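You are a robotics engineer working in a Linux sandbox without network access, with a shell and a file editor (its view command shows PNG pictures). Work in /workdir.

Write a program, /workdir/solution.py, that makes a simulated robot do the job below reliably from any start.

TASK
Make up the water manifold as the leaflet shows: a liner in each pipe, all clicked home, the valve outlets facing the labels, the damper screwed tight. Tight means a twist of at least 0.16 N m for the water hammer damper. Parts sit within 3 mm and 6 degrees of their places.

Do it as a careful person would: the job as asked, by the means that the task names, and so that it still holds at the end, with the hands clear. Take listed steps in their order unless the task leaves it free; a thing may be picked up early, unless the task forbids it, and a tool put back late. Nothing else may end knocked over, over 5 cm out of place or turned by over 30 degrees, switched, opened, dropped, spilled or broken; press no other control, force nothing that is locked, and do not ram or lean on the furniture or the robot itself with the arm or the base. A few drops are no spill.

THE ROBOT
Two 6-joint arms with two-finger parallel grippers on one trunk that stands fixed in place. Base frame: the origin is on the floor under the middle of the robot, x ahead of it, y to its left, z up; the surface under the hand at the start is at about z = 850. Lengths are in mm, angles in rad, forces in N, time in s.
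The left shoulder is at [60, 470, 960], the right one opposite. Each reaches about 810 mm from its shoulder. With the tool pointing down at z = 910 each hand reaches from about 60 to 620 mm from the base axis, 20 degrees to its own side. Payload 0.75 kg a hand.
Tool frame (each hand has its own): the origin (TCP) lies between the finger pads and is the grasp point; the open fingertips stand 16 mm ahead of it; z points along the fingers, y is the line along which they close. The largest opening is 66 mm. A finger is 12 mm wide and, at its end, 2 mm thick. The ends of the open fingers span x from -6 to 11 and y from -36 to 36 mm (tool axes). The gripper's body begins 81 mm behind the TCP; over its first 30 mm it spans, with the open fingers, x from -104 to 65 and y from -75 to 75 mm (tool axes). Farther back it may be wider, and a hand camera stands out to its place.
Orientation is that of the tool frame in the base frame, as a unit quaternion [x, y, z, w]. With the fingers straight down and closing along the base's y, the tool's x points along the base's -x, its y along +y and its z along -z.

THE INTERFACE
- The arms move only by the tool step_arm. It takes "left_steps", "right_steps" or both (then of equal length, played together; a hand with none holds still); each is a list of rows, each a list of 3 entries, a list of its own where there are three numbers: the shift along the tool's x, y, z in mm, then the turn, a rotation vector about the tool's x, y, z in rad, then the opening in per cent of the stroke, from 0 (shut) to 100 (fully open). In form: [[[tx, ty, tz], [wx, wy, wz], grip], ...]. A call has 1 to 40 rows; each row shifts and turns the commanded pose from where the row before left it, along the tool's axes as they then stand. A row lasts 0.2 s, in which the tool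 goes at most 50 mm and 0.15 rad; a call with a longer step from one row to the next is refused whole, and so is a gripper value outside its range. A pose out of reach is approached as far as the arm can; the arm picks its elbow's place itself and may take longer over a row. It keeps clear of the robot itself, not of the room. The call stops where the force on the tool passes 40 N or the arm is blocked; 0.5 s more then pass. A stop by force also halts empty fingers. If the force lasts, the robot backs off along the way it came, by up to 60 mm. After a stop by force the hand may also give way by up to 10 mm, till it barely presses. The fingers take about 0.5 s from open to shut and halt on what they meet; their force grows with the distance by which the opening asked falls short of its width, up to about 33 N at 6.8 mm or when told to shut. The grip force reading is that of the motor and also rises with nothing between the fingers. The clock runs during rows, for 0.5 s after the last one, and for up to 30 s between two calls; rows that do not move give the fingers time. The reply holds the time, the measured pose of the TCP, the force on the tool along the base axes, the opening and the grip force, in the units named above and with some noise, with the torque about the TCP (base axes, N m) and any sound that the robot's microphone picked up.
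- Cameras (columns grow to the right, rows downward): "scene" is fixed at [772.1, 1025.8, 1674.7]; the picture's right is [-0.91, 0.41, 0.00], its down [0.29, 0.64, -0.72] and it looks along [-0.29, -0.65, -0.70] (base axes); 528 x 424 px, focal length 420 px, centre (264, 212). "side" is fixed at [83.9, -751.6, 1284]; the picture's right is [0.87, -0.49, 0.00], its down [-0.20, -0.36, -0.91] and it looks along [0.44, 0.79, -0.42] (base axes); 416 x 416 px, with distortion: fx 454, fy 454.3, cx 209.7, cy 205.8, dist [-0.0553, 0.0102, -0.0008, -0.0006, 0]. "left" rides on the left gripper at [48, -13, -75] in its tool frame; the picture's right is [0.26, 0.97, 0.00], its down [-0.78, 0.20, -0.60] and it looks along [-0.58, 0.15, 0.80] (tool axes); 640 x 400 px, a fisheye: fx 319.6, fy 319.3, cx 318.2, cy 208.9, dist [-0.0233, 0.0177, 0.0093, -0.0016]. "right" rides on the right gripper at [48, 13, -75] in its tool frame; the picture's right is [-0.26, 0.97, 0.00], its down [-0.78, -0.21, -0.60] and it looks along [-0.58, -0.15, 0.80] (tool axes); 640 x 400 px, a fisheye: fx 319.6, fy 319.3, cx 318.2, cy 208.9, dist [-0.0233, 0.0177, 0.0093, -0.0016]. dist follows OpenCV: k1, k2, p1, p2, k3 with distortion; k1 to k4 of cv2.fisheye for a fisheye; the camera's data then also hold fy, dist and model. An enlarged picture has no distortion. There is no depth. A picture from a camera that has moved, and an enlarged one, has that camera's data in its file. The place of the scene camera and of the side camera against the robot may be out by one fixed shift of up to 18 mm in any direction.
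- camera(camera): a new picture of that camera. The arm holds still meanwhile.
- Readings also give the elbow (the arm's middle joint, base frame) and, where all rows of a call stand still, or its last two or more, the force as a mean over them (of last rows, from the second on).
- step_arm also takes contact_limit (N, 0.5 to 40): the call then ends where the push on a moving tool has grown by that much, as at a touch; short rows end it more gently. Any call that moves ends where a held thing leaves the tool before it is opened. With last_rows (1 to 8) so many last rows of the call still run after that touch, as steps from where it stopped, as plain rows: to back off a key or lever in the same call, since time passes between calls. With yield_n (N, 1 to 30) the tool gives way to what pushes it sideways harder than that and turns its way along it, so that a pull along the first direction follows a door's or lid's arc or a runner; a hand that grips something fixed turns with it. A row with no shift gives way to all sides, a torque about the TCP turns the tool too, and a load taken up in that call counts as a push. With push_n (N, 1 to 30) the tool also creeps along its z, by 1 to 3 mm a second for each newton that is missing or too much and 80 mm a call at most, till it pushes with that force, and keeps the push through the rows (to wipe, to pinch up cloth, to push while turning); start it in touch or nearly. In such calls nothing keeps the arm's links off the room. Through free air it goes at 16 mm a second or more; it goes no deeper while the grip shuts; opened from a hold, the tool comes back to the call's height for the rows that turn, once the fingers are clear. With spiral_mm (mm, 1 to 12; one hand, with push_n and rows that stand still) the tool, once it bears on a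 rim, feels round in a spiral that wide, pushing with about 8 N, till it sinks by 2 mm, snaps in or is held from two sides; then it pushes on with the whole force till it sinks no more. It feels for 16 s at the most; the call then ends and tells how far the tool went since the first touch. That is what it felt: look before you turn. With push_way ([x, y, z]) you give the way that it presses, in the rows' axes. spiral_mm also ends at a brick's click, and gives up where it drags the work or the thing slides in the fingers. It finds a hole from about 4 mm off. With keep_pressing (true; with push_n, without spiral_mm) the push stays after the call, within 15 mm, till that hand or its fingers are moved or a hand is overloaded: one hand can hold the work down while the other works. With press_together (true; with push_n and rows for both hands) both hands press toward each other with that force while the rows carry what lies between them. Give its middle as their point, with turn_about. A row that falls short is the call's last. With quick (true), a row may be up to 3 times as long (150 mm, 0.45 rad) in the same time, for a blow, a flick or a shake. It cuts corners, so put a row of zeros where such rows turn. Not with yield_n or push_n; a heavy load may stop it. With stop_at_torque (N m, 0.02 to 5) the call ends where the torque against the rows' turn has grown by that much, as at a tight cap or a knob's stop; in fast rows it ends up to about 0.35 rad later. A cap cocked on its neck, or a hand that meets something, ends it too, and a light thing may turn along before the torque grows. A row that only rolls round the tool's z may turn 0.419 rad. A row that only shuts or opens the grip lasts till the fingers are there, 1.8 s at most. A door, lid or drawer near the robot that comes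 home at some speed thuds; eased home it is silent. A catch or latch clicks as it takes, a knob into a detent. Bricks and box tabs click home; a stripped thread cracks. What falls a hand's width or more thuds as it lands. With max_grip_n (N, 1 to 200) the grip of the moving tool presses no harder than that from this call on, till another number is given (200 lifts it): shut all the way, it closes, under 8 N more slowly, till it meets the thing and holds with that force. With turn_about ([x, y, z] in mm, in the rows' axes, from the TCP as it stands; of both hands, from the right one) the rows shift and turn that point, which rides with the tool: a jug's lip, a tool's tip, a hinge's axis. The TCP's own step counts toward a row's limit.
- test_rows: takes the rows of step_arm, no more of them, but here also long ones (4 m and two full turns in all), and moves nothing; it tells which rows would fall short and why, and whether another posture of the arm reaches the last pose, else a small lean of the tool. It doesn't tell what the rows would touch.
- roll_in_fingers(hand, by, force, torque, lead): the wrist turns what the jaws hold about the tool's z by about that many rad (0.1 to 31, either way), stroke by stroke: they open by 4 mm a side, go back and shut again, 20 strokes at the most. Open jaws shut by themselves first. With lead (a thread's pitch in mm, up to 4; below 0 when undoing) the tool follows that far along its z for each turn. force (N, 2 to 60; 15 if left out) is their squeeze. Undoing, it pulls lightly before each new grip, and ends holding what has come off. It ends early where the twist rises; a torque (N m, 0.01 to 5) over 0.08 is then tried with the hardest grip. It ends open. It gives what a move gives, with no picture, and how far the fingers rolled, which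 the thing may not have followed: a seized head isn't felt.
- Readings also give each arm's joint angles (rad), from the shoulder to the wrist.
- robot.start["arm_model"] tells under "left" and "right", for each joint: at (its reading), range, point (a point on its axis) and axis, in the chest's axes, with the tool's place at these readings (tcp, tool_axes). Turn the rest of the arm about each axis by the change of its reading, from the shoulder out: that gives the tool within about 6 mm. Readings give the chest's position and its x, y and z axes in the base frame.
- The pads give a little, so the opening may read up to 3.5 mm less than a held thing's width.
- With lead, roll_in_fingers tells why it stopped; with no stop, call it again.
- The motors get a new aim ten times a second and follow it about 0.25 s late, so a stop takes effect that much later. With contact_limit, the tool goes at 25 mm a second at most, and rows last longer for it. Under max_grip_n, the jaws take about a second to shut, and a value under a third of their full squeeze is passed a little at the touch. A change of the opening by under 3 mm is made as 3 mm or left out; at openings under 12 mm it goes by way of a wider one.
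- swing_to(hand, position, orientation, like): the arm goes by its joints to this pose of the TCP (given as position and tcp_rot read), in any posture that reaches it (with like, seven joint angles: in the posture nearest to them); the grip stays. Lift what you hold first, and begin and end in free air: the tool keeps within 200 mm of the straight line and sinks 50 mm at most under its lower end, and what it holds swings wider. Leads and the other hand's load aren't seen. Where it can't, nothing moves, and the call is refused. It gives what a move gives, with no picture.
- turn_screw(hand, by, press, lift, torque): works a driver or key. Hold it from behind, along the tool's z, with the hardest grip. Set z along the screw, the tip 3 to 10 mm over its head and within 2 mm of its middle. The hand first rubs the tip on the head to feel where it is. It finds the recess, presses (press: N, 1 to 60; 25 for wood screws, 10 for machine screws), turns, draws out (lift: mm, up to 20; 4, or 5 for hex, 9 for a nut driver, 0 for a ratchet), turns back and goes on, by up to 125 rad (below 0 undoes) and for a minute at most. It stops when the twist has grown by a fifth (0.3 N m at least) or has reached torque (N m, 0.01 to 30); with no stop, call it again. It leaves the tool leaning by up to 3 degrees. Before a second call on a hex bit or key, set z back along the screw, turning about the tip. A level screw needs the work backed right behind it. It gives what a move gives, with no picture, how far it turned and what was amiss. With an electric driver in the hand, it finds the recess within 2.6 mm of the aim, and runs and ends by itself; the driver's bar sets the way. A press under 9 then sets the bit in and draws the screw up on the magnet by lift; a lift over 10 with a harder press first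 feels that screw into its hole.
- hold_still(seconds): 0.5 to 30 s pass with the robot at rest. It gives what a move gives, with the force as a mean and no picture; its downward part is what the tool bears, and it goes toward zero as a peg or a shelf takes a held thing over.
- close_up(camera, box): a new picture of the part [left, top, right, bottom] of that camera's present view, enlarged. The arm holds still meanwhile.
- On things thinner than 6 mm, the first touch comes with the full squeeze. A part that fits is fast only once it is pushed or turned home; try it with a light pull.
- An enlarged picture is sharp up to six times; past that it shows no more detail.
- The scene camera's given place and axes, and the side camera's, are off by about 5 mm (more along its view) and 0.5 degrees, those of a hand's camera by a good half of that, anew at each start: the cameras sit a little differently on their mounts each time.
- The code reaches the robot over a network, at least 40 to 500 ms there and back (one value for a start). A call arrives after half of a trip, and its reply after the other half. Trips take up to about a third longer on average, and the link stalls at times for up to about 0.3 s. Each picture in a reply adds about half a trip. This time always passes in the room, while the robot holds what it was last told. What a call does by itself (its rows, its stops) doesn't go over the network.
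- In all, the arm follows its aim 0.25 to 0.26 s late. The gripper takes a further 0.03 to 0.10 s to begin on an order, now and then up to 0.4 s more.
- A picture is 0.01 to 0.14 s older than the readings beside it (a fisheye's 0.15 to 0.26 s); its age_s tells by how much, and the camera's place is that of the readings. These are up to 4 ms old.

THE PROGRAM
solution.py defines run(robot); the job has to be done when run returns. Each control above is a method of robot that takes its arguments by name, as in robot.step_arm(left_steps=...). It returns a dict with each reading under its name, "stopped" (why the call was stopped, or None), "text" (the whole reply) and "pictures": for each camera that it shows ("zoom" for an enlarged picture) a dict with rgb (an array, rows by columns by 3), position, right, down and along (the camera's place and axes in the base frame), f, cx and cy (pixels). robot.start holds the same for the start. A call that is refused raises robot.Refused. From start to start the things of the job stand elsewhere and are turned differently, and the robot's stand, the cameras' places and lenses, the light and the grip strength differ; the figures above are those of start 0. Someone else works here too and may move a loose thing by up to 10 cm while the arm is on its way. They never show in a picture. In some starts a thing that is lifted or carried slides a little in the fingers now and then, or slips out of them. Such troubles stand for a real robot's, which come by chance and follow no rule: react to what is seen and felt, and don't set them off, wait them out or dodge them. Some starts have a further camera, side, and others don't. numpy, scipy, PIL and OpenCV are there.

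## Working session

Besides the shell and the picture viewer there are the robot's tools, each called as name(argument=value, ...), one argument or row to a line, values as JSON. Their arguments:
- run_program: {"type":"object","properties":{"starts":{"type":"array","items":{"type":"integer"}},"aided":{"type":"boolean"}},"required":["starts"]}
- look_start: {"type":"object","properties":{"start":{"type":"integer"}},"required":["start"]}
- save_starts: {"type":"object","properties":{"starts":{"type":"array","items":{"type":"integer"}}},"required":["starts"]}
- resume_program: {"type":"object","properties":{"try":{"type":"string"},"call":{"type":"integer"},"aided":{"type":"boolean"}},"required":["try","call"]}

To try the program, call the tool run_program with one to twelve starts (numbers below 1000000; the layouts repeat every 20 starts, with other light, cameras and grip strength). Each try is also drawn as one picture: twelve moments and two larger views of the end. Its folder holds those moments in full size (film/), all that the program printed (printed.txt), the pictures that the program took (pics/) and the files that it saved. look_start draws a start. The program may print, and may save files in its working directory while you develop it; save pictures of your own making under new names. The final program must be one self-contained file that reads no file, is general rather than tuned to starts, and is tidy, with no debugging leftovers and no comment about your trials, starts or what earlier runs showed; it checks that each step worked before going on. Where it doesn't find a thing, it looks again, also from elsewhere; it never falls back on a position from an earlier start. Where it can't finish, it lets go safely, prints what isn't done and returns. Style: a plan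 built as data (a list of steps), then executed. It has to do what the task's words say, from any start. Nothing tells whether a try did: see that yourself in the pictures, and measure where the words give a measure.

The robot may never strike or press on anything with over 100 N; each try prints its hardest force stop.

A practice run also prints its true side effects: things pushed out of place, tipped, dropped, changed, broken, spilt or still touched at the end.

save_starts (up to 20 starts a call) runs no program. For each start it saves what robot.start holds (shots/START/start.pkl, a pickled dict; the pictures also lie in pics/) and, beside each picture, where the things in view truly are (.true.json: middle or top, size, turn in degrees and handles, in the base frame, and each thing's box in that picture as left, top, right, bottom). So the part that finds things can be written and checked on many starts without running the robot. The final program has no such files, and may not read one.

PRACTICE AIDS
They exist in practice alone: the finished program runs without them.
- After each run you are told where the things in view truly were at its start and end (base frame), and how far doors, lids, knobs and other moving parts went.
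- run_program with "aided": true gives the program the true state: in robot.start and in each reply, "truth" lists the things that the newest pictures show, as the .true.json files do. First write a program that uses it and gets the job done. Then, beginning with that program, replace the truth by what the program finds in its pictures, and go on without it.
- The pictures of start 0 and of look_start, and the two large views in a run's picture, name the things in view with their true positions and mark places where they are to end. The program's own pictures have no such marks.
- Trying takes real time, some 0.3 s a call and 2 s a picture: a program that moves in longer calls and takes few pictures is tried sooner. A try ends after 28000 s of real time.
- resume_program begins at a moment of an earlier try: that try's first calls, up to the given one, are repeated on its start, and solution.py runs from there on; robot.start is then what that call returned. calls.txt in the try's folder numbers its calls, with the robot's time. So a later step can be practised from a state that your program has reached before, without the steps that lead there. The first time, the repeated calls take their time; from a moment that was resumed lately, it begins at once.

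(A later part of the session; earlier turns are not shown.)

```bash
cd /workdir && cat src/c_shapes.py src/d_bench.py
```

```text
# ---------------------------------------------------------------- shapes

# Tone of each material (see View.tones) against that of the bench's wood, and how far it can be relied on.
WOOD_HUE = vec(0.27, 0.52)
MATERIALS = {
    "wood": (vec(0, 0, 0), 1.0),
    "white": (vec(0.25, -0.25, -0.5), 1.0),
    "grey": (vec(-0.45, -0.3, -0.6), 0.9),
    "steel": (vec(-0.1, -0.3, -0.6), 0.6),
    "mirror": (vec(-0.3, 0, 0), 0.2),
    "brass": (vec(-0.3, 0.4, 1.6), 0.8),
    "dark": (vec(-1.2, -0.3, -0.5), 0.9),
    "bore": (vec(-0.8, 0.7, 1.2), 0.8),
    "red": (vec(-0.5, 2.6, 0.6), 1.0),
    "blue": (vec(-0.4, -1.3, -2.4), 1.0),
    "green": (vec(-0.4, -1.9, -0.2), 1.0),
    "yellow": (vec(-0.1, 0, 1.5), 1.0),
}


def cue(inner, outer):
    """What an edge from one material to another should look like; outer None is any background."""
    if outer is None:
        return 0.4 * cue(inner, "wood")
    (first, a), (second, b) = MATERIALS[inner], MATERIALS[outer]
    return unit(second - first) * min(a, b)


class Turned:
    """A solid of revolution. Its profile runs (height, radius, material from there on) from foot to top."""

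    def __init__(self, profile, place=np.eye(4), rough=(), creases=()):
        self.place = place
        self.creases = set(creases)     # rings that show although the material is the same on both sides
        self.height, self.radius = np.array([p[:2] for p in profile], float).T
        self.materials = [p[2] for p in profile[:-1]]
        self.rough = set(rough)         # faces that are not truly round and give no outline
        self.normals = unit(np.c_[np.diff(self.height), -np.diff(self.radius)])     # (radial, axial)

    def blocks(self, points, eye):
        """Whether the solid lies between each point and the eye (both in the part's frame)."""
        back = inverse(self.place)
        p, d = carry(back, points)[:, None], unit(carry(back, eye) - carry(back, points))[:, None]
        z0, z1, r0, r1 = self.height[:-1], self.height[1:], self.radius[:-1], self.radius[1:]
        flat = np.abs(z1 - z0) < 1e-6
        slope = (r1 - r0) / np.where(flat, 1, z1 - z0)
        here, rate = r0 + slope * (p[..., 2] - z0), slope * d[..., 2]
        a = (d[..., :2] ** 2).sum(-1) - rate ** 2
        b = (p[..., :2] * d[..., :2]).sum(-1) - here * rate
        root = b ** 2 - a * ((p[..., :2] ** 2).sum(-1) - here ** 2)
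        hit = np.zeros(root.shape, bool)
        for sign in (-1, 1):
            t = (-b + sign * np.sqrt(np.maximum(root, 0))) / np.where(np.abs(a) < 1e-9, 1e-9, a)
            z = p[..., 2] + t * d[..., 2]
            hit |= ~flat & (root > 0) & (t > 0) & ((z - z0) * (z - z1) < 0)
        t = (z0 - p[..., 2]) / np.where(np.abs(d[..., 2]) < 1e-9, 1e-9, d[..., 2])
        reach = np.linalg.norm(p[..., :2] + t[..., None] * d[..., :2], axis=-1)
        return (hit | flat & (t > 0) & ((reach - r0) * (reach - r1) < 0)).any(1)

    def edges(self, eye, behind, pitch):
        """Outline and material borders as seen from the eye, hidden or not, with a lift off the surface."""
        eye = carry(inverse(self.place), eye)
        rows = []
        for i, (radial, axial) in enumerate(self.normals):
            z0, z1, r0, r1 = *self.height[i:i + 2], *self.radius[i:i + 2]
            cosine = (radial * r0 + axial * (z0 - eye[2])) / (radial * math.hypot(*eye[:2]) + 1e-9)
            if i in self.rough or radial < 0.1 or abs(cosine) >= 1:
                continue
            count = int(math.hypot(z1 - z0, r1 - r0) / pitch)
            share = (np.arange(count)[:, None] + 0.5) / max(count, 1)
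            for sign in (-1, 1):
                a = heading(eye) + sign * math.acos(cosine)
                out = vec(math.cos(a), math.sin(a), 0)
                line, normal = out * (r1 - r0) + Z * (z1 - z0), out * radial + Z * axial
                rows.append(np.c_[out * r0 + Z * z0 + share * line,
                                  np.tile(np.r_[line, normal, cue(self.materials[i], behind), normal], (count, 1))])
        for i in range(1, len(self.normals)):
            if i in self.rough or i - 1 in self.rough:
                continue
            a = np.arange(0.05, 2 * math.pi, pitch / self.radius[i])
            out = np.c_[np.cos(a), np.sin(a), 0 * a]
            ring = out * self.radius[i] + Z * self.height[i]
            lower, upper = (out * n[0] + Z * n[1] for n in self.normals[i - 1:i + 1])
            sight = unit(eye - ring)
            front, then = (lower * sight).sum(1) > 0.03, (upper * sight).sum(1) > 0.03
            before, after = self.materials[i - 1:i + 1]
            onward = np.cross(upper + lower, np.cross(Z, out))
            hollow = min(self.normals[i - 1][0], self.normals[i][0]) < -0.1
            convex = self.normals[i - 1][0] * self.normals[i][1] - self.normals[i - 1][1] * self.normals[i][0] > 0
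            cases = [(front & then & (before != after or i in self.creases), onward, cue(before, after)),
                     (front & ~then & convex, upper + lower, cue(before, after if hollow else behind)),
                     (~front & then & convex, upper + lower, cue(after, before if hollow else behind))]
            for keep, outward, look in cases:
                rows.append(np.c_[ring, np.cross(Z, out), outward, np.tile(look, (len(a), 1)), unit(upper + lower)][keep])
        rows = np.vstack(rows)
        axes = self.place[:3, :3].T
        return carry(self.place, rows[:, :3]), rows[:, 3:6] @ axes, rows[:, 6:9] @ axes, rows[:, 9:12], rows[:, 12:] @ axes

    def skin(self, pitch):
        """Points spread over the surface, with their normals and materials."""
        points, normals, names = [], [], []
        for i, (radial, axial) in enumerate(self.normals):
            z0, z1, r0, r1 = *self.height[i:i + 2], *self.radius[i:i + 2]
            count = round(math.hypot(z1 - z0, r1 - r0) / pitch)
            for share in (np.arange(count) + 0.5) / max(count, 1):
                r = r0 + share * (r1 - r0)
                a = np.arange(0, 2 * math.pi, pitch / r)
                out = np.c_[np.cos(a), np.sin(a), 0 * a]
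                points.append(out * r + Z * (z0 + share * (z1 - z0)))
                normals.append(out * radial + Z * axial)
                names += [self.materials[i]] * len(a)
        return carry(self.place, np.vstack(points)), np.vstack(normals) @ self.place[:3, :3].T, np.array(names)


class Prism:
    """A regular prism between two heights, with a corner toward +x."""

    def __init__(self, low, high, corner, sides, material):
        self.low, self.high, self.sides, self.material = low, high, sides, material
        self.corners = circle(np.zeros(3), corner, sides)
        self.faces = unit(self.corners + np.roll(self.corners, -1, 0))
        self.planes = np.r_[np.c_[self.faces, np.full(sides, corner * math.cos(math.pi / sides))],
                            [(0, 0, 1, high), (0, 0, -1, -low)]]

    def blocks(self, points, eye):
        return crosses(self.planes, eye, points)

    def edges(self, eye, behind, pitch):
        rows, count = [], self.sides
        front = self.planes[:, :3] @ eye > self.planes[:, 3]
        for i, (corner, onward) in enumerate(zip(self.corners, np.roll(self.corners, -1, 0) - self.corners)):
            low, high = corner + Z * self.low, corner + Z * self.high
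            for start, line, other in ((low, high - low, (i - 1) % count), (high, onward, count), (low, onward, count + 1)):
                if front[i] != front[other] or front[i] and self.material == "brass":
                    lift = unit(self.planes[i, :3] + self.planes[other, :3])
                    look = cue(self.material, behind) * (front[i] != front[other])
                    share = np.linspace(0.1, 0.9, int(norm(line) / pitch))[:, None]
                    rows.append(np.c_[start + share * line, np.tile(np.r_[line, lift, look, lift], (len(share), 1))])
        return np.split(np.vstack(rows), 5, axis=1)

    def skin(self, pitch):
        u, v = np.mgrid[0.1:1:0.2, self.low + pitch / 2:self.high:pitch].reshape(2, -1, 1)
        points = [a * (1 - u) + b * u + Z * v for a, b in zip(self.corners, np.roll(self.corners, -1, 0))]
        return np.vstack(points), np.repeat(self.faces, len(u), 0), np.full(self.sides * len(u), self.material)


class Block:
    """A box that hides what is in it or behind it."""

    def __init__(self, low, high):
        self.low, self.high = vec(*low), vec(*high)
        self.planes = np.c_[np.r_[np.eye(3), -np.eye(3)], np.r_[self.high, -self.low]]

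    def hides(self, points, eye):
        return crosses(self.planes, eye, points)


def crosses(planes, eye, points):
    """Whether the line from the eye to each point passes through the convex solid n . p <= d."""
    rate = (points - eye) @ planes[:, :3].T
    t = (planes[:, 3] - planes[:, :3] @ eye) / np.where(np.abs(rate) < 1e-9, 1e-9, rate)
    return np.where(rate < 0, t, 0).max(1, initial=0) < np.where(rate >= 0, t, 1).min(1, initial=1)


class Shape:
    """Solids in one frame: the origin is the middle of the foot, z points to the top."""

    def __init__(self, *solids, behind="wood", pitch=1.3):
        self.solids, self.behind, self.pitch = solids, behind, pitch
        self.length, self.radius = solids[0].height.max(), solids[0].radius.max()
        self.middle = Z * self.length / 2
        self.sunk = -1.0    # what lies under this height is out of sight
        self.skin = [np.concatenate(part) for part in zip(*(s.skin(1.6) for s in solids))]
        names, counts = np.unique(self.skin[2][self.skin[2] != "dark"], return_counts=True)
        self.colour = names[np.argmax(counts)]
        sides = [solid.sides for solid in solids if isinstance(solid, Prism)]
        self.spins = [k * 2 * math.pi / sides[0] / 3 for k in range(3)] if sides else [0.0]

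    def aloft(self):
        """The same shape against an unknown background."""
        other = copy.copy(self)
        other.behind = None
        return other

    def above(self, height):
        """The same shape standing in a hole of that depth."""
        other = copy.copy(self)
        other.sunk, other.skin = height, [part[self.skin[0][:, 2] > height] for part in self.skin]
        other.middle = Z * (height + self.length) / 2
        return other

    def hides(self, points, eye):
        return np.any([solid.blocks(points, eye) for solid in self.solids], axis=0)

    def edges(self, eye):
        parts = zip(*(solid.edges(eye, self.behind, self.pitch) for solid in self.solids))
        points, tangents, outwards, cues, lifts = (np.concatenate(part) for part in parts)
        seen = ~self.hides(points + 0.08 * lifts, eye) & (points[:, 2] > self.sunk)
        return points[seen], tangents[seen], outwards[seen], cues[seen]


FINGERTIP = 16.0
# A finger as planes (n, d) with n . p <= d inside, in tool axes with y counted outward from the pad.
FINGER = np.array([(0, 0, 1, 17.2), (0, -1, -0.07, -0.1), (0, 1, 0.47, 10.0), (0, 1, 0, 27.5),
                   (-1, 0, 0.42, 12.0), (1, 0, 0.33, 13.6), (0, 0, -1, 72.0)])


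def behind_fingers(eye, points, opening):
    """Whether a finger lies between the eye and each point (tool axes)."""
    return np.any([crosses(FINGER, eye * (1, sign, 1) - Y * opening / 2, points * (1, sign, 1) - Y * opening / 2)
                   for sign in (1, -1)], axis=0)


MARK = 22.4             # a pipe has a thick line this far from its foot
LINER_FLANGE = 1.7


def pipe_shape(length, colour, lined=False):
    wall = [(0.6, 0, "dark"), (0.6, 5.65, colour), (0, 6.2, colour), (0, 6.9, colour), (0.6, 7.5, colour),
            (MARK - 0.7, 7.5, "dark"), (MARK + 0.7, 7.5, colour), (length - 0.6, 7.5, colour)]
    if lined:
        top = length + LINER_FLANGE
        return Shape(Turned(wall + [(length, 7.05, "mirror"), (top, 7.05, "mirror"), (top, 4.25, "dark"), (top, 0, None)],
                            creases=[9]), behind=None, pitch=1.0)
    return Shape(Turned(wall + [(length, 6.9, colour), (length, 6.2, colour), (length - 0.6, 5.65, "dark"),
                                (length - 0.6, 0, None)]), pitch=1.0)


def wheel_shape(colour):
    return Shape(Turned([(0, 0, "dark"), (0, 3.4, colour), (0, 8, colour), (10, 8, colour), (10, 15.2, colour),
                         (11.7, 16.1, colour), (20.8, 16.1, colour), (22.7, 15.2, colour), (22.7, 0, None)],
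                        rough=[5], creases=[2, 7]), Prism(11.7, 20.8, 17, 10, colour))


SOCKET = [(20, 0, "dark"), (20, 7.65, "dark"), (1.2, 7.65, "white"), (0, 9.2, "white"), (0, 12.3, "white"),
          (3, 12.9, "white"), (14, 12.9, "white"), (17, 12.4, "white")]
OUTLET_HEIGHT = 34.8
SHAPES = {
    "damper": Shape(Turned([(0, 0, "brass"), (0, 6.5, "brass"), (1, 7.4, "brass"), (12, 7.4, "brass"), (22, 7.4, "brass"),
                            (22, 12.3, "mirror"), (27, 16, "steel"), (74.5, 16, "steel"), (81, 12.6, "steel"),
                            (84, 5.5, "steel"), (84, 0, None)]), Prism(12, 22, 13.86, 6, "brass")),
    "short pipe": pipe_shape(84, "grey"),
    "long pipe": pipe_shape(128, "grey"),
    "pipe stub": pipe_shape(58, "red"),
    "liner": Shape(Turned([(0, 0, "mirror"), (0, 4.4, "mirror"), (1.6, 5.25, "mirror"), (25, 5.25, "mirror"),
                           (25, 7.05, "mirror"), (26.7, 7.05, "steel"), (26.7, 4.25, "dark"), (26.7, 0, None)]), pitch=0.8),
    "stop end": Shape(Turned(SOCKET + [(27.9, 12.4, "white"), (31.9, 8.8, "white"), (31.9, 0, None)], creases=[9])),
    "valve": Shape(Turned(SOCKET + [(45.9, 12.4, "white"), (49.9, 8.8, "white"), (49.9, 3.2, "brass"),
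                                    (59.8, 3.2, "brass"), (61.3, 2.2, "brass"), (61.3, 0, None)], creases=[9]),
                   Turned([(8, 0, "white"), (8, 8.45, "white"), (19.3, 8.45, "brass"), (19.3, 10.3, "brass"),
                           (29.2, 10.3, "brass"), (29.2, 6.5, "dark"), (29.2, 0, None)],
                          frame(turn(Y * math.pi / 2), Z * OUTLET_HEIGHT))),
    "blue wheel": wheel_shape("blue"),
    "green wheel": wheel_shape("green"),
    "yellow wheel": wheel_shape("yellow"),
}

PORT_PITCH = 60.0
PORT_TOP = 75.0
LABEL_AT = vec(-44.0, 0, 18.2)
LABEL_HALF = vec(7.5, 25.0, 0)
PORTS = {"sink": 2, "washer": 1, "dishes": 0, "spare": -1, "damper": -2}
LABEL_COLOURS = {"sink": "blue", "washer": "green", "dishes": "yellow", "spare": "white", "damper": "white"}


class Manifold:
    """The labels and port mouths. The origin is on the bench under the middle port, the labels lie toward -x."""

    middle = vec(-20, 0, 45)
    board, body = Block((-56, -165, 0), (40, 165, 19)), Block((-18, -158, 0), (18, 158, 76))

    def __init__(self):
        rows = []
        for name, index in PORTS.items():
            for across, along, count in ((X, Y, 24), (-X, Y, 24), (Y, X, 8), (-Y, X, 8)):
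                share = np.linspace(-0.9, 0.9, count)[:, None]
                points = LABEL_AT + Y * index * PORT_PITCH + (across + along * share) * LABEL_HALF
                rows.append(np.c_[points, np.tile(np.r_[along, across, cue(LABEL_COLOURS[name], "wood")], (count, 1))])
        self.labels = np.vstack(rows)
        collet = [(60, 12.5, "brass"), (72, 12.5, "brass"), (72, 11.55, "white"), (75, 11.55, "white"),
                  (75, 9.2, "white"), (73.8, 7.65, "white"), (72, 7.65, "bore"), (60, 7.65, None)]
        self.collet = Shape(Turned(collet, rough=[0]), behind=None, pitch=1.8)

    def edges(self, eye):
        parts = [np.split(self.labels, 4, axis=1)]
        for index in (2, 1, 0, -1):
            points, *rest = self.collet.edges(eye - Y * index * PORT_PITCH)
            parts.append([points + Y * index * PORT_PITCH, *rest])
        return [np.concatenate(part) for part in zip(*parts)]


class Leaflet:
    """The page on its stand. The origin is its lower right corner, it runs along +y and leans back toward +x."""

    SLOPE = vec(148, 0, 268)    # from the lower edge to the upper one
    WIDTH = 440.0
    middle = SLOPE / 2
    foot = Block((0, 0, 0), (192, WIDTH, 5))

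    def __init__(self):
        up, share = unit(self.SLOPE), np.linspace(0.02, 0.98, 70)[:, None]
        self.rows = np.vstack([np.c_[start + share * line, np.tile(np.r_[line, out, cue("white", behind)], (len(share), 1))]
                               for start, line, out, behind in ((0, self.SLOPE, -Y, None), (0, Y * 240, -up, "wood"),
                                                                (self.SLOPE, Y * 240, up, None))])

    def edges(self, eye):
        return np.split(self.rows, 4, axis=1)

    def hides(self, points, eye):
        front = unit(np.cross(self.SLOPE, Y))
        return crosses(np.array([(*front, 3), (*-front, 9), (0, -1, 0, 3), (0, 1, 0, self.WIDTH), (0, 0, -1, 0),
                                 (0, 0, 1, self.SLOPE[2])]), eye, points) | self.foot.hides(points, eye)


# ---------------------------------------------------------------- what stands in the way

def box_points(low, high, pitch):
    """Points on the faces of a box."""
    grid = np.stack(np.meshgrid(*(np.linspace(a, b, max(2, round((b - a) / pitch) + 1)) for a, b in zip(low, high))), -1)
    points = grid.reshape(-1, 3)
    return points[((points == low) | (points == high)).any(1)]


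def finger_points():
    rows = []
    for z in (16, 12, 8, 4, 0, -5, -10, -16, -22, -30, -38, -46, -56, -68):
        back = FINGERTIP - z
        for x in np.linspace(max(-3.5 - 0.42 * back, -30), min(7 + 0.3 * back, 27), 3 + int(back) // 14):
            rows += [(x, y, z) for y in np.linspace(0.07 * back, min(1 + 0.47 * back, 26), 2 + int(back) // 25)]
    return np.array(rows)


FINGER_POINTS = finger_points()
BODY_POINTS = np.vstack([box_points((-42, -78, -100), (28, 78, -72), 11),      # rail
                         box_points((38, -28, -94), (65, 28, -68), 10),        # camera
                         box_points((-122, -26, -140), (-42, 26, -94), 13),    # bracket opposite the camera
                         box_points((-40, -36, -230), (28, 36, -100), 24)])    # wrist


def hand_points(opening):
    finger = FINGER_POINTS + Y * opening / 2
    return np.vstack([finger, finger * (1, -1, 1), BODY_POINTS])


class Relief:
    """How high things stand over each spot of the bench."""

    CELL = 2.0
    CORNER = vec(-100, -900)

    def __init__(self, level):
        self.level = level
        self.heights = np.full((550, 950), level, np.float32)

    def copy(self):
        other = Relief(self.level)
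        other.heights = self.heights.copy()
        return other

    def cells(self, points):
        index = np.rint((np.asarray(points)[..., :2] - self.CORNER) / self.CELL).astype(int)
        return np.clip(index[..., 0], 0, 549), np.clip(index[..., 1], 0, 949)

    def add_points(self, points):
        np.maximum.at(self.heights, self.cells(points), points[:, 2].astype(np.float32))

    def add_slab(self, corners, top, outside=False):
        mask = np.zeros(self.heights.shape, np.uint8)
        cv2.fillPoly(mask, [np.c_[self.cells(corners)[::-1]].astype(np.int32)], 1)
        covered = (mask > 0) != outside
        self.heights[covered] = np.maximum(self.heights[covered], top)

    def grown(self, margin):
        """The relief with everything wider by the margin."""
        other, size = Relief(self.level), 2 * round(margin / self.CELL) + 1
        other.heights = cv2.dilate(self.heights, cv2.getStructuringElement(cv2.MORPH_ELLIPSE, (size, size)))
        return other

    def gap(self, points):
        """The least height of the points over what is under them."""
        return float((points[..., 2] - self.heights[self.cells(points)]).min())
```

```bash
cd /workdir && cat src/e_arm.py src/f_calibration.py src/h_workshop.py
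```

```text
# ---------------------------------------------------------------- one arm

STROKE = 66.0
STILL = [0.0, 0.0, 0.0]


class Arm:
    """An arm with its camera. Poses are true ones: the readings corrected by the calibration."""

    def __init__(self, robot, side, readings):
        self.robot, self.side, self.readings = robot, side, readings
        self.chain = Chain(robot.start, side)
        self.offsets = np.zeros(6)      # true joint angles less the read ones
        self.twist = np.zeros(6)        # true seat of the camera against the told one
        self.lens = robot.start["pictures"][side]
        self.seat = inverse(self.told) @ View(self.lens).told
        self.grip = 100.0
        self.wood = None                # tone of the bench in this camera
        self.held = None

    def read(self, name):
        return self.readings[f"{self.side}_{name}"]

    def call(self, control, **arguments):
        reply = getattr(self.robot, control)(**arguments)
        self.readings.update({k: v for k, v in reply.items() if k != "pictures"})
        return reply

    @property
    def told(self):
        return frame(Rotation.from_quat(self.read("tcp_rot")).as_matrix(), self.read("position"))

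    @property
    def told_joints(self):
        return np.array(self.read("joint angles"))[Chain.JOINTS]

    @property
    def joints(self):
        return self.told_joints + self.offsets

    @property
    def pose(self):
        return self.correction(self.told_joints) @ self.told

    @property
    def opening(self):
        return self.read("opening")

    @property
    def mount(self):
        return self.seat @ from_twist(self.twist)

    def load_points(self):
        return [] if self.held is None else [carry(self.held.seat, self.held.shape.skin[0][::7])]

    def correction(self, told_joints):
        return self.chain.pose(told_joints + self.offsets) @ inverse(self.chain.pose(told_joints))

    def reach(self, goal):
        """Joint angles for the goal with the elbow up and the wrist bent, clear of the joints' ends, or None."""
        joints = self.chain.guess(goal)
        if joints is None or not self.comfortable(joints):
            return None
        return joints

    def comfortable(self, joints):
        inside = np.all((joints > self.chain.low + 0.12) & (joints < self.chain.high - 0.12))
        return bool(inside and joints[2] > 0.33 and joints[4] > 0.22)

    # -- pictures

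    def lens_view(self, tool=None):
        """The wide view's geometry with the tool at the given pose."""
        view = View(self.lens, (self.pose if tool is None else tool) @ self.mount)
        view.hand = (view.pose @ inverse(self.mount), self.opening)
        return view

    def place_view(self, view):
        view.pose = self.correction(view.joints) @ view.told @ from_twist(self.twist)
        view.hand = (view.pose @ inverse(self.mount), view.opening)
        return view

    def picture(self, points=None, border=0.0):
        """A wide picture, or an enlarged one of the given points and border mm around them."""
        if points is None:
            picture = self.call("camera", camera=self.side)["pictures"][self.side]
        else:
            lens = self.lens_view()
            pixels = lens.project(points)
            border = max(border * lens.scale_at(np.mean(points, 0)), 24 - np.ptp(pixels, axis=0).max() / 2)
            low = np.clip(pixels.min(0) - border, 0, lens.size - 40)
            high = np.clip(pixels.max(0) + border, low + 40, lens.size)
            picture = self.call("close_up", camera=self.side, box=[int(v) for v in (*low, *high)])["pictures"]["zoom"]
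        view = View(picture)
        view.arm, view.joints, view.opening = self, self.told_joints, self.opening
        return self.place_view(view)

    # -- motion

    def play(self, rows, **options):
        """Send rows (twists of the tool); the reply of the last call made."""
        steps = [[row[3:].tolist(), row[:3].tolist(), self.grip] for row in rows]
        for first in range(0, len(steps), 40):
            reply = self.call("step_arm", **{f"{self.side}_steps": steps[first:first + 40]}, **options)
            if reply["stopped"]:
                break
        return reply

    def rows_through(self, waypoints, speed=45.0):
        """Rows that take the arm by its joints through the waypoints, starting and ending gently."""
        here, joints = self.told, self.told_joints
        error = here @ inverse(self.chain.pose(joints))
        path = [joints] + [w - self.offsets for w in waypoints]
        dense = np.vstack([np.linspace(a, b, 2 + int(np.abs(b - a).max() / 0.02))[:-1] for a, b in zip(path, path[1:])] + [path[-1]])
        poses = [error @ self.chain.pose(q) for q in dense]
        steps = np.array([to_twist(inverse(a) @ b) for a, b in zip(poses, poses[1:])])
        effort = np.maximum(np.linalg.norm(steps[:, 3:], axis=1) / speed, np.linalg.norm(steps[:, :3], axis=1) / 0.135)
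        along = np.r_[0, np.cumsum(effort + 1e-9)]
        count = math.ceil(along[-1] + (1 if along[-1] > 1 else 0))
        shares = np.r_[0.5, np.ones(count - 2), 0.5] if count > 2 else np.ones(count)
        marks = np.cumsum(shares) / shares.sum() * along[-1]
        stops = [here] + [error @ self.chain.pose([np.interp(m, along, column) for column in dense.T]) for m in marks]
        return [to_twist(inverse(a) @ b) for a, b in zip(stops, stops[1:])]

    def follow(self, waypoints, speed=45.0, rest=1, **options):
        return self.play(self.rows_through(waypoints, speed) + [np.zeros(6)] * rest, **options)

    def line_to(self, goal):
        """Waypoints along the straight line to the goal, or None where it leaves the arm's reach."""
        start, joints, waypoints = self.pose, self.joints, []
        for share in np.linspace(0, 1, 2 + int(norm(goal[:3, 3] - start[:3, 3]) / 12))[1:]:
            joints = self.chain.solve(blend(start, goal, share), joints)
            if joints is None:
                return None
            waypoints.append(joints)
        return waypoints

    def glide(self, goal, speed=25.0, rest=1, **options):
        waypoints = self.line_to(goal)
        if waypoints is None:
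            raise Trouble("out of reach")
        return self.follow(waypoints, speed, rest, **options)

    def set_opening(self, width, **options):
        self.grip = float(np.clip(100 * width / STROKE, 0, 100))
        return self.play([np.zeros(6)], **options)


# ---------------------------------------------------------------- calibration

BENCH = 850.0       # about; the calibration finds the level


def adjoint(pose):
    rotation = pose[:3, :3]
    return np.block([[rotation, np.zeros((3, 3))], [np.cross(pose[:3, 3], rotation.T).T, rotation]])


class Calibration:
    """Finds the manifold's pose and each arm's joint and camera errors from views of the manifold."""

    SPREAD = np.r_[[2 * DEG] * 6, [0.3 * DEG] * 3, [2.5] * 3]

    def __init__(self, arms, manifold):
        self.arms, self.manifold, self.sightings = arms, manifold, []

    def add(self, view, fit):
        camera = inverse(fit.pose) @ view.pose
        lever = adjoint(camera)
        noise = 2 * np.linalg.inv(fit.information + spread(10, 50)) + lever @ np.linalg.inv(spread(0.08, 0.2)) @ lever.T
        seat = inverse(view.arm.chain.pose(view.joints)) @ view.told
        self.sightings.append((view, camera, np.linalg.cholesky(np.linalg.inv(noise)).T, seat))
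        self.solve()

    def solve(self):
        def unpack(x):
            errors = dict(zip(self.arms, x[4:].reshape(-1, 12) * self.SPREAD))
            return frame(turn(Z * x[3] * DEG), x[:3]), errors

        def misses(x):
            manifold, errors = unpack(x)
            rows = [x[4:], [(x[2] - BENCH) / 3]]
            for view, camera, weight, seat in self.sightings:
                error = errors[view.arm]
                expected = view.arm.chain.pose(view.joints + error[:6]) @ seat @ from_twist(error[6:])
                rows.append(weight @ to_twist(camera @ inverse(expected) @ manifold))
            return np.concatenate(rows)

        first = np.concatenate([self.manifold[:3, 3], [heading(self.manifold[:3, 0]) / DEG]]
                               + [np.r_[arm.offsets, arm.twist] / self.SPREAD for arm in self.arms])
        self.manifold, errors = unpack(least_squares(misses, first, loss="soft_l1", f_scale=2, ftol=1e-4).x)
        for arm in self.arms:
            arm.offsets, arm.twist = errors[arm][:6], errors[arm][6:]


# ---------------------------------------------------------------- the workshop: what is where, and how to move in it

PARKS = {"left": frame(DOWN, (270, 260, 1140)), "right": frame(DOWN, (270, -400, 1140))}
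SIGHT = {"left": unit(vec(-0.25, 0.05, 1)), "right": unit(vec(-0.25, -0.05, 1))}    # clear of the fingers, tool axes


class Workshop:
    def __init__(self, robot):
        readings = {k: v for k, v in robot.start.items() if k != "pictures"}
        self.robot = robot
        self.left, self.right = self.arms = [Arm(robot, side, readings) for side in ("left", "right")]
        self.manifold = None
        self.things = []
        self.fixtures = Relief(BENCH)
        self.fixtures.heights[:] = BENCH + 140
        self.fixtures.add_slab(np.array([(190, 380), (900, 380), (900, 900), (190, 900)]), BENCH + 270)

    @property
    def level(self):
        return self.fixtures.level

    def relief(self, without=None):
        relief = self.fixtures.copy()
        for thing in self.things:
            if thing is not without and thing.holder is None:
                relief.add_points(carry(thing.pose, thing.shape.skin[0]))
        return relief

    # -- moving

    def clearance(self, arm, joints, relief, load=()):
        """The least height of the hand, its load (tool axes) and the forearm over what stands on the bench."""
        pose, _, points = arm.chain.links(joints)
        body = carry(pose, np.vstack([hand_points(arm.opening), *load]))
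        forearm = np.linspace(points[2], points[4], 12)[:, None] + 40 * np.array([X, -X, Y, -Y, -Z])
        return relief.gap(np.vstack([body, forearm.reshape(-1, 3)]))

    def route(self, arm, goal):
        """Waypoints to the goal's joint angles that keep the hand clear, by way of higher ones if need be."""
        relief, load = self.relief().grown(10), arm.load_points()
        needed = min(15, *(self.clearance(arm, joints, relief, load) - 2 for joints in (arm.joints, goal)))

        def raised(joints, height):
            pose = arm.chain.pose(joints)
            for rise in range(15, height + 1, 15):
                higher = arm.chain.solve(shifted(pose, Z * rise), joints)
                if higher is None:
                    return
                joints = higher
                yield joints

        heights = (0, 30, 60, 105, 150, 210)
        for first, last in sorted(itertools.product(heights, heights), key=sum):
            up, down = [arm.joints, *raised(arm.joints, first)], [goal, *raised(goal, last)]
            across = np.linspace(up[-1], down[-1], 2 + int(np.abs(up[-1] - down[-1]).max() / 0.04))
            if all(self.clearance(arm, joints, relief, load) >= needed for joints in across):
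                return up[1:] + down[::-1]
        raise Trouble("no free way for the hand")

    def travel(self, arm, goal, speed=45.0):
        """Take the arm to these joint angles through free air."""
        if arm.follow(self.route(arm, goal), speed)["stopped"]:
            raise Trouble("the arm was stopped on its way")

    def make_room(self, arm):
        """Move the other arm out of this one's way."""
        other = self.right if arm is self.left else self.left
        if (other.pose[1, 3] - PARKS[other.side][1, 3]) * np.sign(PARKS[other.side][1, 3]) < -30:
            self.travel(other, other.reach(PARKS[other.side]))

    def viewpoints(self, arm, target, distance, leans, rolls, asides=(0,)):
        """Joint angles, clear of everything, from which the camera sees the target past the fingers."""
        relief, load, found = self.relief().grown(16), arm.load_points(), []
        outward = turn(Z * heading(target - arm.chain.points[1]))
        for lean, aside, roll in itertools.product(leans, asides, rolls):
            rotation = outward @ turn(X * aside * DEG) @ turn(-Y * lean * DEG) @ turn(Z * roll * DEG) @ DOWN
            joints = arm.reach(frame(rotation, target - rotation @ (SIGHT[arm.side] * distance + arm.mount[:3, 3])))
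            if joints is not None and self.clearance(arm, joints, relief, load) > 20:
                found.append(joints)
        return found

    def face(self, arm, target, distance):
        """Bring the camera to about that distance from the target, looking as steeply as it can."""
        def cost(joints):
            slant = angle(arm.chain.pose(joints)[:3, :3] @ SIGHT[arm.side], -Z)
            return slant + 0.25 * np.abs(joints - arm.joints).max()

        for stretch in (1, 1.25, 1.6):
            choices = self.viewpoints(arm, target, distance * stretch, range(-14, 60, 12), (0, -35, 35, -70, 70))
            if choices:
                return self.travel(arm, min(choices, key=cost))
        raise Trouble("no place to look from")

    # -- calibration

    def calibrate(self):
        self.make_room(self.left)
        for spot in ((340, 180), (340, 60), (340, 300), (460, 180), (340, -120)):
            self.face(self.left, vec(*spot, BENCH), 360)
            view = self.left.picture(circle(vec(*spot, BENCH), 170))
            self.left.wood = wood_tone([view])
            fit = find_manifold(view)
            if fit.support > 0.5 and fit.count > 250:
                break
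        else:
            raise Trouble("the manifold was not found")
        calibration = Calibration(self.arms, frame(turn(Z * heading(fit.pose[:3, 0])), np.r_[fit.pose[:2, 3], BENCH]))
        calibration.add(view, fit)
        for arm, count in ((self.right, 7), (self.left, 9)):
            self.make_room(arm)
            self.sight_manifold(arm, calibration, count)
        self.manifold = calibration.manifold
        self.calibration = calibration

    def sight_manifold(self, arm, calibration, count):
        """Look at the manifold from postures that differ as much as they can."""
        choices = []
        for along, distance in itertools.product((-50, 50), (250, 330) if arm is self.left else (260, 340, 420)):
            target = carry(calibration.manifold, (-20, along, 45))
            choices += [(joints, along) for joints in self.viewpoints(
                arm, target, distance, (-15, 5, 25, 45), (0, -50, 50, -100, 100), (0, -25, 25))]
        weights, chosen = vec(2, 1.5, 1.5, 1, 1.5, 0.7), [min(choices, key=lambda c: norm(c[0] - arm.joints))]
        while len(chosen) < count:
            chosen.append(max(choices, key=lambda c: min(norm((c[0] - other[0]) * weights) for other in chosen)))
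        seen = 0
        while chosen:
            joints, along = chosen.pop(int(np.argmin([np.abs(c[0] - arm.joints).max() for c in chosen])))
            self.travel(arm, joints)
            corners = carry(calibration.manifold, [(x, along + y, z) for x, z in ((-55, 18), (12, 75)) for y in (-95, 95)])
            view = arm.picture(corners, 5 if seen else 25)
            reach, slack = (40, 4) if seen == 0 else (20, 3) if seen < 3 else (10, 2)
            fit = fit_edges([view], MANIFOLD, calibration.manifold, spread(slack * 0.6, reach * 0.6), reach, slack)
            note("sight", view, fit)
            if fit.support > 0.6 and fit.count > 150:
                calibration.add(view, fit)
                seen += 1
        if seen < 4:
            raise Trouble(f"the {arm.side} camera did not see the manifold well enough")
```

```bash
cd /workdir && cat src/g_finding.py; cat dev/lib.py
```

```text
# ---------------------------------------------------------------- finding things in pictures

MANIFOLD, LEAFLET = Manifold(), Leaflet()
FRONT_EDGE = 190.0      # the bench begins about here


def wood_tone(views):
    """The tone of the bench's wood: the commonest warm colour among the brighter pixels."""
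    tones = np.vstack([view.tones(2)[::3, ::3].reshape(-1, 3) for view in views])
    tones = tones[tones[:, 0] > np.percentile(tones[:, 0], 45)]
    tone = np.median(tones, axis=0)
    for width in (0.4, 0.25, 0.15):
        tone = np.median(tones[np.linalg.norm((tones - tone)[:, 1:], axis=1) < width], axis=0)
    return tone


def patches(mask, least):
    """The pixels (column, row) of each connected patch of at least that many."""
    count, labels, stats, _ = cv2.connectedComponentsWithStats(mask.astype(np.uint8))
    return [np.argwhere(labels == i)[:, ::-1] for i in range(1, count) if stats[i, cv2.CC_STAT_AREA] >= least]


def colour_mask(view, material):
    """Where the picture has the hue of a strongly coloured material."""
    hue, expected = (view.tones(1) - view.arm.wood)[..., 1:], MATERIALS[material][0][1:]
    along = hue @ unit(expected)
    return (along > 0.4 * norm(expected)) & (along > 0.9 * np.linalg.norm(hue, axis=-1))


def closed(mask, size):
    size = 2 * int(size / 2) + 1
    return cv2.morphologyEx(mask.astype(np.uint8), cv2.MORPH_CLOSE, cv2.getStructuringElement(cv2.MORPH_ELLIPSE, (size, size)))


def find_manifold(view):
    """The best fit of the manifold to any blue and green patch that lie as its first two labels do."""
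    level = BENCH + LABEL_AT[2]
    scale = view.scale_at(view.on_level(view.size / 2, level))
    blues, greens = ([view.on_level(patch, level).mean(0)
                      for patch in patches(closed(colour_mask(view, colour), 14 * scale), 100 * scale ** 2)]
                     for colour in ("blue", "green"))
    best = Fit(None)
    for blue, green in itertools.product(blues, greens):
        if abs(norm(blue - green) - PORT_PITCH) < 18:
            rotation = turn(Z * (heading(blue - green) - math.pi / 2))
            pose = frame(rotation, (blue + green) / 2 - rotation @ (LABEL_AT + Y * 1.5 * PORT_PITCH))
            for stretch in (-10, 0, 10):
                fit = fit_edges([view], MANIFOLD, shifted(pose, unit(view.eye - green) * stretch), spread(3, 15), 0, 4)
                best = fit if fit.support * fit.count > best.support * best.count else best
    return best


# The ways in which a part may rest: (tilt of its axis from upright, turn about its axis) in degrees.
RESTS = {"damper": [(90, 0), (0, 0)], "short pipe": [(0, 0), (90, 0)], "long pipe": [(0, 0), (90, 0)],
         "pipe stub": [(90, 0), (0, 0)], "liner": [(0, 0), (86, 0), (180, 0)], "stop end": [(90, 0), (0, 0), (180, 0)],
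         "valve": [(90, 86), (90, -86), (0, 0), (90, 180)],
         **{f"{colour} wheel": [(0, 0), (180, 0), (90, 0), (52, 0)] for colour in ("blue", "green", "yellow")}}
LOOKS = ["white", "grey", "steel", "mirror", "dark", "brass", "red", "blue", "green", "yellow"]


def likeness_maps(view, scale):
    """For each of LOOKS, how much each pixel resembles that material."""
    light, hue, wood = view.tones()[..., 0], view.tones()[..., 1:], view.arm.wood[1:]
    dark = np.clip((cv2.blur(light, (int(16 * scale),) * 2) - light) / 0.4, 0, 1)
    vivid = np.linalg.norm(hue, axis=-1)
    neutral = np.clip(1.8 - 2.2 * (hue @ wood) / (wood @ wood), 0, 1) * np.clip(2 - vivid / 0.35, 0, 1)
    maps = {"white": neutral * (1 - dark), "grey": neutral, "steel": neutral, "mirror": neutral, "dark": dark * (0.4 + 0.6 * neutral)}
    for name in LOOKS[len(maps):]:
        expected = MATERIALS[name][0][1:] + WOOD_HUE
        match = np.clip((hue @ unit(expected) / (vivid + 1e-6) - 0.8) / 0.13, 0, 1)
        maps[name] = match * np.clip((hue - wood) @ unit(expected - wood) / norm(expected - wood) * 3 - 0.5, 0, 1)
    return np.array([maps[name] for name in LOOKS], np.float32)


def probes(shape, pose, eye):
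    """Points at which to read likeness maps, which map for each, and weights that add up to 1 for a match."""
    points, normals, names = shape.skin
    eye = carry(inverse(pose), eye)
    sight = unit(eye - points)
    facing = (normals * sight).sum(1)
    mirrors_bench = np.isin(names, ("steel", "mirror")) & ((2 * facing[:, None] * normals - sight) @ pose[2, :3] < 0.25)
    front = np.flatnonzero((facing > 0.4) & ~mirrors_bench)
    front = front[::1 + len(front) // 250]
    front = front[~shape.hides(points[front] + 0.1 * normals[front], eye)]
    rows = []
    for name in np.unique(names[front]):
        some = front[names[front] == name]
        share = facing[some].sum() ** 0.6
        some = some[np.linspace(0, len(some) - 1, min(len(some), 6 + 30 * len(some) // len(front))).astype(int)]
        rows += [(*point, LOOKS.index(name), share / len(some)) for point in points[some]]
    rows = np.array(rows)
    rows[:, 4] /= rows[:, 4].sum()
    around = circle(np.zeros(3), 1, 12) @ turn_onto(Z, unit(eye - shape.middle)).T
    hull = points[::5][np.argmax(points[::5] @ around.T, axis=0)] + 3 * around
    sides = np.linalg.norm(np.diff(hull, axis=0, append=hull[:1]), axis=1)
    along = np.cumsum(sides) - sides
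    border = np.array([np.interp(np.arange(24) * sides.sum() / 24, along, column, period=sides.sum()) for column in hull.T]).T
    own = LOOKS.index("grey" if shape.colour == "white" else shape.colour)
    rows = np.vstack([rows, np.c_[border, np.tile((own, -1 / 24), (24, 1))]])
    return carry(pose, rows[:, :3]), rows[:, 3].astype(int), rows[:, 4]


def likeness(view, maps, probe, shifts):
    """How well the picture's colours match the probes under each shift."""
    points, looks, weights = probe
    pixels = np.clip(np.rint(view.project(points + np.asarray(shifts)[:, None])), 0, view.size - 1).astype(int)
    return maps[looks, pixels[..., 1], pixels[..., 0]] @ weights


def resting(shape, tilt, spin, yaw, spot):
    """The pose of a shape that rests with its middle over the spot."""
    rotation = turn(Z * yaw * DEG) @ turn(Y * tilt * DEG) @ turn(Z * spin * DEG)
    lowest = (shape.skin[0] @ rotation[2]).min()
    return frame(rotation, spot - np.r_[(rotation @ shape.middle)[:2], lowest])


def showing(kind, pose):
    """The shape of a part as far as it can be counted on to show: a standing pipe's foot is in a hole."""
    return SHAPES[kind].above(24) if "pipe" in kind and pose[2, 2] > 0.9 else SHAPES[kind]


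@dataclass(eq=False)
class Sighting:
    kind: str
    pose: np.ndarray
    view: View
    colour: float
    support: float = 0.0

    def __post_init__(self):
        self.shape = showing(self.kind, self.pose)
        self.height = self.middle[2]

    @property
    def quality(self):
        return self.colour * self.support

    @property
    def middle(self):
        return carry(self.pose, self.shape.middle)

    def lifted(self, lift):
        """Where its middle is if it rests that much higher than the bench."""
        ray = self.middle - self.view.eye
        return self.view.eye + ray * (self.height + lift - self.view.eye[2]) / ray[2]

    def belongs_to(self, thing):
        """Whether that thing takes up much of this sighting's place in the picture."""
        if norm(np.cross(thing.middle - self.view.eye, unit(self.middle - self.view.eye))) > 130:
            return False
        back, eye = inverse(thing.pose), self.view.eye
        beyond = eye + 2 * (carry(self.pose, self.shape.skin[0][::23]) - eye)
        return thing.shape.hides(carry(back, beyond), carry(back, eye)).mean() > 0.3


@dataclass(eq=False)
class Thing:
    kind: str
    pose: np.ndarray
    quality: float = 1.0
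    holder: object = None       # the arm that has it
    seat: np.ndarray = None     # its pose in that arm's tool frame
    port: str = None            # where it has been fitted

    @property
    def shape(self):
        return SHAPES[self.kind]

    @property
    def middle(self):
        return carry(self.pose, self.shape.middle)


def colour_matches(view, maps, scale, kind, level):
    """Resting poses at which the picture has the colours of that kind of part, best first."""
    shape, found = SHAPES[kind], []
    stride, size = max(1, round(scale * shape.radius / 4.5)), int(scale * shape.radius) + 1
    own, wide = (cv2.blur(maps[LOOKS.index(shape.colour)], (k * size, k * size)) for k in (1, 5))
    pixels = np.argwhere(((own > 0.3) & (own > wide + 0.12))[::stride, ::stride])[:, ::-1] * stride
    for tilt, spin in RESTS[kind] if len(pixels) else ():
        rest = resting(shape, tilt, spin, 0, Z * level)
        shown = showing(kind, rest)
        height = carry(rest, shown.middle)[2]
        spots = view.on_level(pixels, height)
        spots = spots[view.sees(spots) & (spots[:, 0] > FRONT_EDGE)] - Z * (height - level)
        turned = tilt % 180 or kind == "valve"
        squares = np.floor(spots[:, :2] / (200 if turned else 40))
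        for square in np.unique(squares, axis=0):
            some = spots[(squares == square).all(1)]
            for yaw in range(0, 360, 15 if shape.length > 40 else 20) if turned else [0]:
                pose = resting(shape, tilt, spin, yaw, some.mean(0))
                scores = likeness(view, maps, probes(shown, pose, view.eye), some - some.mean(0))
                found += [(scores[i], shifted(pose, some[i] - some.mean(0)))
                          for i in np.argsort(-scores)[:25] if scores[i] > 0.45]
    kept = []
    for score, pose in sorted(found, key=lambda match: -match[0]):
        near = [k for k in kept if norm(carry(k.pose, shape.middle) - carry(pose, shape.middle)) < 2.5 * shape.radius]
        if all(np.trace(k.pose[:3, :3].T @ pose[:3, :3]) < 2.3 and k.colour < score + 0.15 for k in near):
            kept.append(Sighting(kind, pose, view, score))
    return kept[:12]


def sight_parts(view, kinds, level):
    """What looks like a part of these kinds in the picture, by colours and then by edges."""
    scale = view.scale_at(view.on_level(view.size / 2, level))
    maps, sightings = likeness_maps(view, scale), []
    for kind in kinds:
        for sighting in colour_matches(view, maps, scale, kind, level):
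            upright = abs(sighting.pose[2, 2]) > 0.9 or len(sighting.shape.spins) == 1
            prior = spread((1, 1, 8), (5, 5, 3), sighting.pose[:3, :3].T)
            fit = (fit_part if upright else fit_edges)([view], sighting.shape, sighting.pose, prior, 3, 1.5)
            points, _, weights = probe = probes(sighting.shape, fit.pose, view.eye)
            sighting.pose, sighting.support, sighting.colour = fit.pose, fit.support, likeness(view, maps, probe, [STILL])[0]
            if sighting.quality > 0.28 and view.sees(points[weights > 0]).mean() > 0.8:
                sightings.append(sighting)
    return sightings


def agreed(sightings, known):
    """The things that pictures from two directions agree on, and the sightings that nothing accounts for."""
    pairs = []
    for a, b in itertools.combinations(sorted(sightings, key=lambda s: -s.quality), 2):
        if a.kind != b.kind or norm(a.middle - b.middle) > 25 or abs(a.pose[2, 2] - b.pose[2, 2]) > 0.2:
            continue
        if angle(a.middle - a.view.eye, b.middle - b.view.eye) < 7 * DEG or a.pose[:3, 2] @ b.pose[:3, 2] < 0.85:
            continue
        usual = 6 if a.shape.sunk > 0 else 0
        lift = min((0, 6, 18), key=lambda h: norm(a.lifted(h) - b.lifted(h)) + 0.2 * abs(h - usual))
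        if norm(a.lifted(lift) - b.lifted(lift)) < (4.5 if a.view.arm is b.view.arm else 7):
            pose = shifted(a.pose, (a.lifted(lift) + b.lifted(lift)) / 2 - a.middle)
            pairs.append((a, b, Thing(a.kind, pose, (a.quality + b.quality) / 2)))
    things = []
    for a, b, thing in sorted(pairs, key=lambda pair: -pair[2].quality):
        if thing.quality > 0.38 and not any(s.belongs_to(other) for s in (a, b) for other in known + things):
            things.append(thing)
    return things, [s for s in sightings if not any(s.belongs_to(other) for other in known + things)]


def low_relief(views, level):
    """Low things on the bench, from the height at which the pictures' patterns agree best."""
    relief = Relief(level)
    shape, heights, agreement = relief.heights.shape, np.arange(0, 61, 4.0), []
    patterns = []
    for view in views:
        scale, light = view.scale_at(view.on_level(view.size / 2, level)), view.tones()[..., 0]
        band = cv2.GaussianBlur(light, (0, 0), 1.2 * scale) - cv2.GaussianBlur(light, (0, 0), 4 * scale)
        band /= np.sqrt(cv2.GaussianBlur(band ** 2, (0, 0), 5 * scale) + 0.008 ** 2)
        patterns.append(np.dstack([band, band ** 2, np.ones_like(band)]) * view.past_fingers()[..., None])
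    for height in heights:
        total = np.zeros(shape + (3,), np.float32)
        for view, pattern in zip(views, patterns):
            corners = (view.size * [(0, 0), (1, 0), (1, 1), (0, 1)]).astype(np.float32)
            cells = (view.on_level(corners, level + height)[:, :2] - Relief.CORNER) / Relief.CELL
            total += cv2.warpPerspective(pattern, cv2.getPerspectiveTransform(corners, cells[:, ::-1].astype(np.float32)), shape[::-1])
        summed, squared, count = np.moveaxis(total, 2, 0)
        shared, most = (cv2.GaussianBlur(part * (count > 1.9), (0, 0), 2) for part in (summed ** 2 - squared, (count - 1) * squared))
        agreement.append(shared / (most + 0.3))
    agreement = np.array(agreement)
    best = agreement.max(0)
    raised = (best > 0.6) & (best > agreement[:2].max(0) + 0.2)
    raised = cv2.morphologyEx(raised.astype(np.uint8), cv2.MORPH_OPEN, np.ones((2, 2))) > 0
    relief.heights[raised] += heights[agreement.argmax(0)][raised].astype(np.float32)
    return relief


def find_leaflet(views, corners):
    """The best fit of the leaflet's stand with its corner near any of the given ones."""
    points, _, outwards, _ = (part[::4] for part in LEAFLET.edges(None))
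    whites, guesses = [], []
    for view in views:
        light = view.tones()[..., 0]
        white = likeness_maps(view, 1)[LOOKS.index("grey")] * (light > np.percentile(light, 92) - 0.7)
        whites.append(np.pad(np.where(view.past_fingers(), white, np.nan), 1, constant_values=np.nan))
    for yaw in np.arange(-30, 31, 3) * DEG:
        scores = 0
        for view, white in zip(views, whites):
            inner, outer = (np.clip(np.rint(view.project(corners[:, None] + (points + side * outwards) @ turn(Z * yaw).T)) + 1,
                                    0, view.size + 1).astype(int) for side in (-7, 7))
            scores += np.nansum(white[inner[..., 1], inner[..., 0]] - white[outer[..., 1], outer[..., 0]], axis=1)
        guesses.append((scores.max(), frame(turn(Z * yaw), corners[scores.argmax()])))
    fits = [fit_edges(views, LEAFLET, pose, spread((0.3, 0.3, 4), (8, 8, 1)), 0, 6)
            for _, pose in sorted(guesses, key=lambda guess: -guess[0])[:4]]
    return max(fits, key=lambda fit: fit.support)
"""loads the sources as one module; note() is the development log"""
import glob as _g, pickle as _p, os as _o, time as _t
for _f in sorted(_g.glob('/workdir/src/*.py')):
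    exec(compile(open(_f).read(),_f,'exec'),globals())
np.set_printoptions(linewidth=200,suppress=True,precision=2)
_N=[0]
def pack(v):
    d={k:x for k,x in v.__dict__.items() if k not in('blurred','arm','rgb','screens')}
    d['jpg']=cv2.imencode('.png',v.rgb[:,:,::-1])[1];d['side']=v.arm.side if hasattr(v,'arm') else None;d['wood']=getattr(getattr(v,'arm',None),'wood',None)
    return d
class _A: pass
def unpack(d):
    v=View.__new__(View);v.__dict__.update(d);v.rgb=np.ascontiguousarray(cv2.imdecode(d['jpg'],1)[:,:,::-1]);v.blurred={};v.screens=[];v.arm=_A();v.arm.side=d['side'];v.arm.wood=d['wood'];return v
def note(tag,*items):
    _N[0]+=1;out=[];txt=[]
    for i in items:
        if isinstance(i,View): out.append(pack(i));txt.append('view')
        elif isinstance(i,Fit): out.append(i.__dict__);txt.append(f'fit {i.support:.2f}/{i.count}')
        else: out.append(i);txt.append(str(i) if not isinstance(i,float) else f'{i:.2f}')
    with open('notes.pkl','ab') as f: _p.dump((_N[0],tag,out),f)
    with open('notes.txt','a') as f: print(_N[0],tag,*[t[:300].replace('\n',' ') for t in txt],file=f)
def notes(d,*tags):
    out=[]
    with open(d+'/notes.pkl','rb') as f:
        while True:
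            try: n,tag,items=_p.load(f)
            except EOFError: return out
            if not tags or tag in tags:
                out.append((n,tag,[unpack(i) if isinstance(i,dict) and 'jpg' in i else Fit(**i) if isinstance(i,dict) and 'support' in i else i for i in items]))
def tw(M): return to_twist(M)*[57.3,57.3,57.3,1,1,1]
def overlay(v,shape,pose,im=None,col=(255,0,255)):
    im=np.ascontiguousarray(v.rgb[:,:,::-1]).copy() if im is None else im
    for u in Outline(v,shape,pose).pixels:
        cv2.circle(im,(int(round(u[0]*16)),int(round(u[1]*16))),14,col,-1,cv2.LINE_AA,4)
    return im

_call=Arm.call
CALLS=[0]
def _counted(self,control,**a):
    r=_call(self,control,**a);CALLS[0]+=1
    if control not in('camera','close_up','test_rows'):
        t=r['text'];extra=[l for l in t.split('\n') if not l.startswith(('left_','right_','chest','clock','left joints','right joints','stops so far'))]
        with open('moves.txt','a') as f: print(CALLS[0],self.side,control,{k:v for k,v in a.items() if not k.endswith('steps')},len(a.get(self.side+'_steps',[])),'t',r.get('clock'),self.pose[:3,3],'F',r.get(self.side+'_contact_force'),'op',r.get(self.side+'_opening'),r.get(self.side+'_grasp_force'),'STOP '+str(r['stopped']) if r['stopped'] else '',' | '.join(extra)[:400],file=f)
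    return r
Arm.call=_counted
import copyreg as _c
def checkpoint(w,name):
    rb=w.robot;w.robot=None
    for a in w.arms: a.robot=None
    _p.dump((CALLS[0],w),open(f'cp_{name}.pkl','wb'));note('checkpoint',name,CALLS[0]);w.robot=rb
    for a in w.arms: a.robot=rb
def restore(robot,path):
    CALLS[0],w=_p.load(open(path,'rb'));w.robot=robot
    for a in w.arms: a.robot=robot
    w.left.readings.update({k:v for k,v in robot.start.items() if k not in('pictures',)})
    for t in w.things: t.shape=SHAPES[t.kind]
    return w
```

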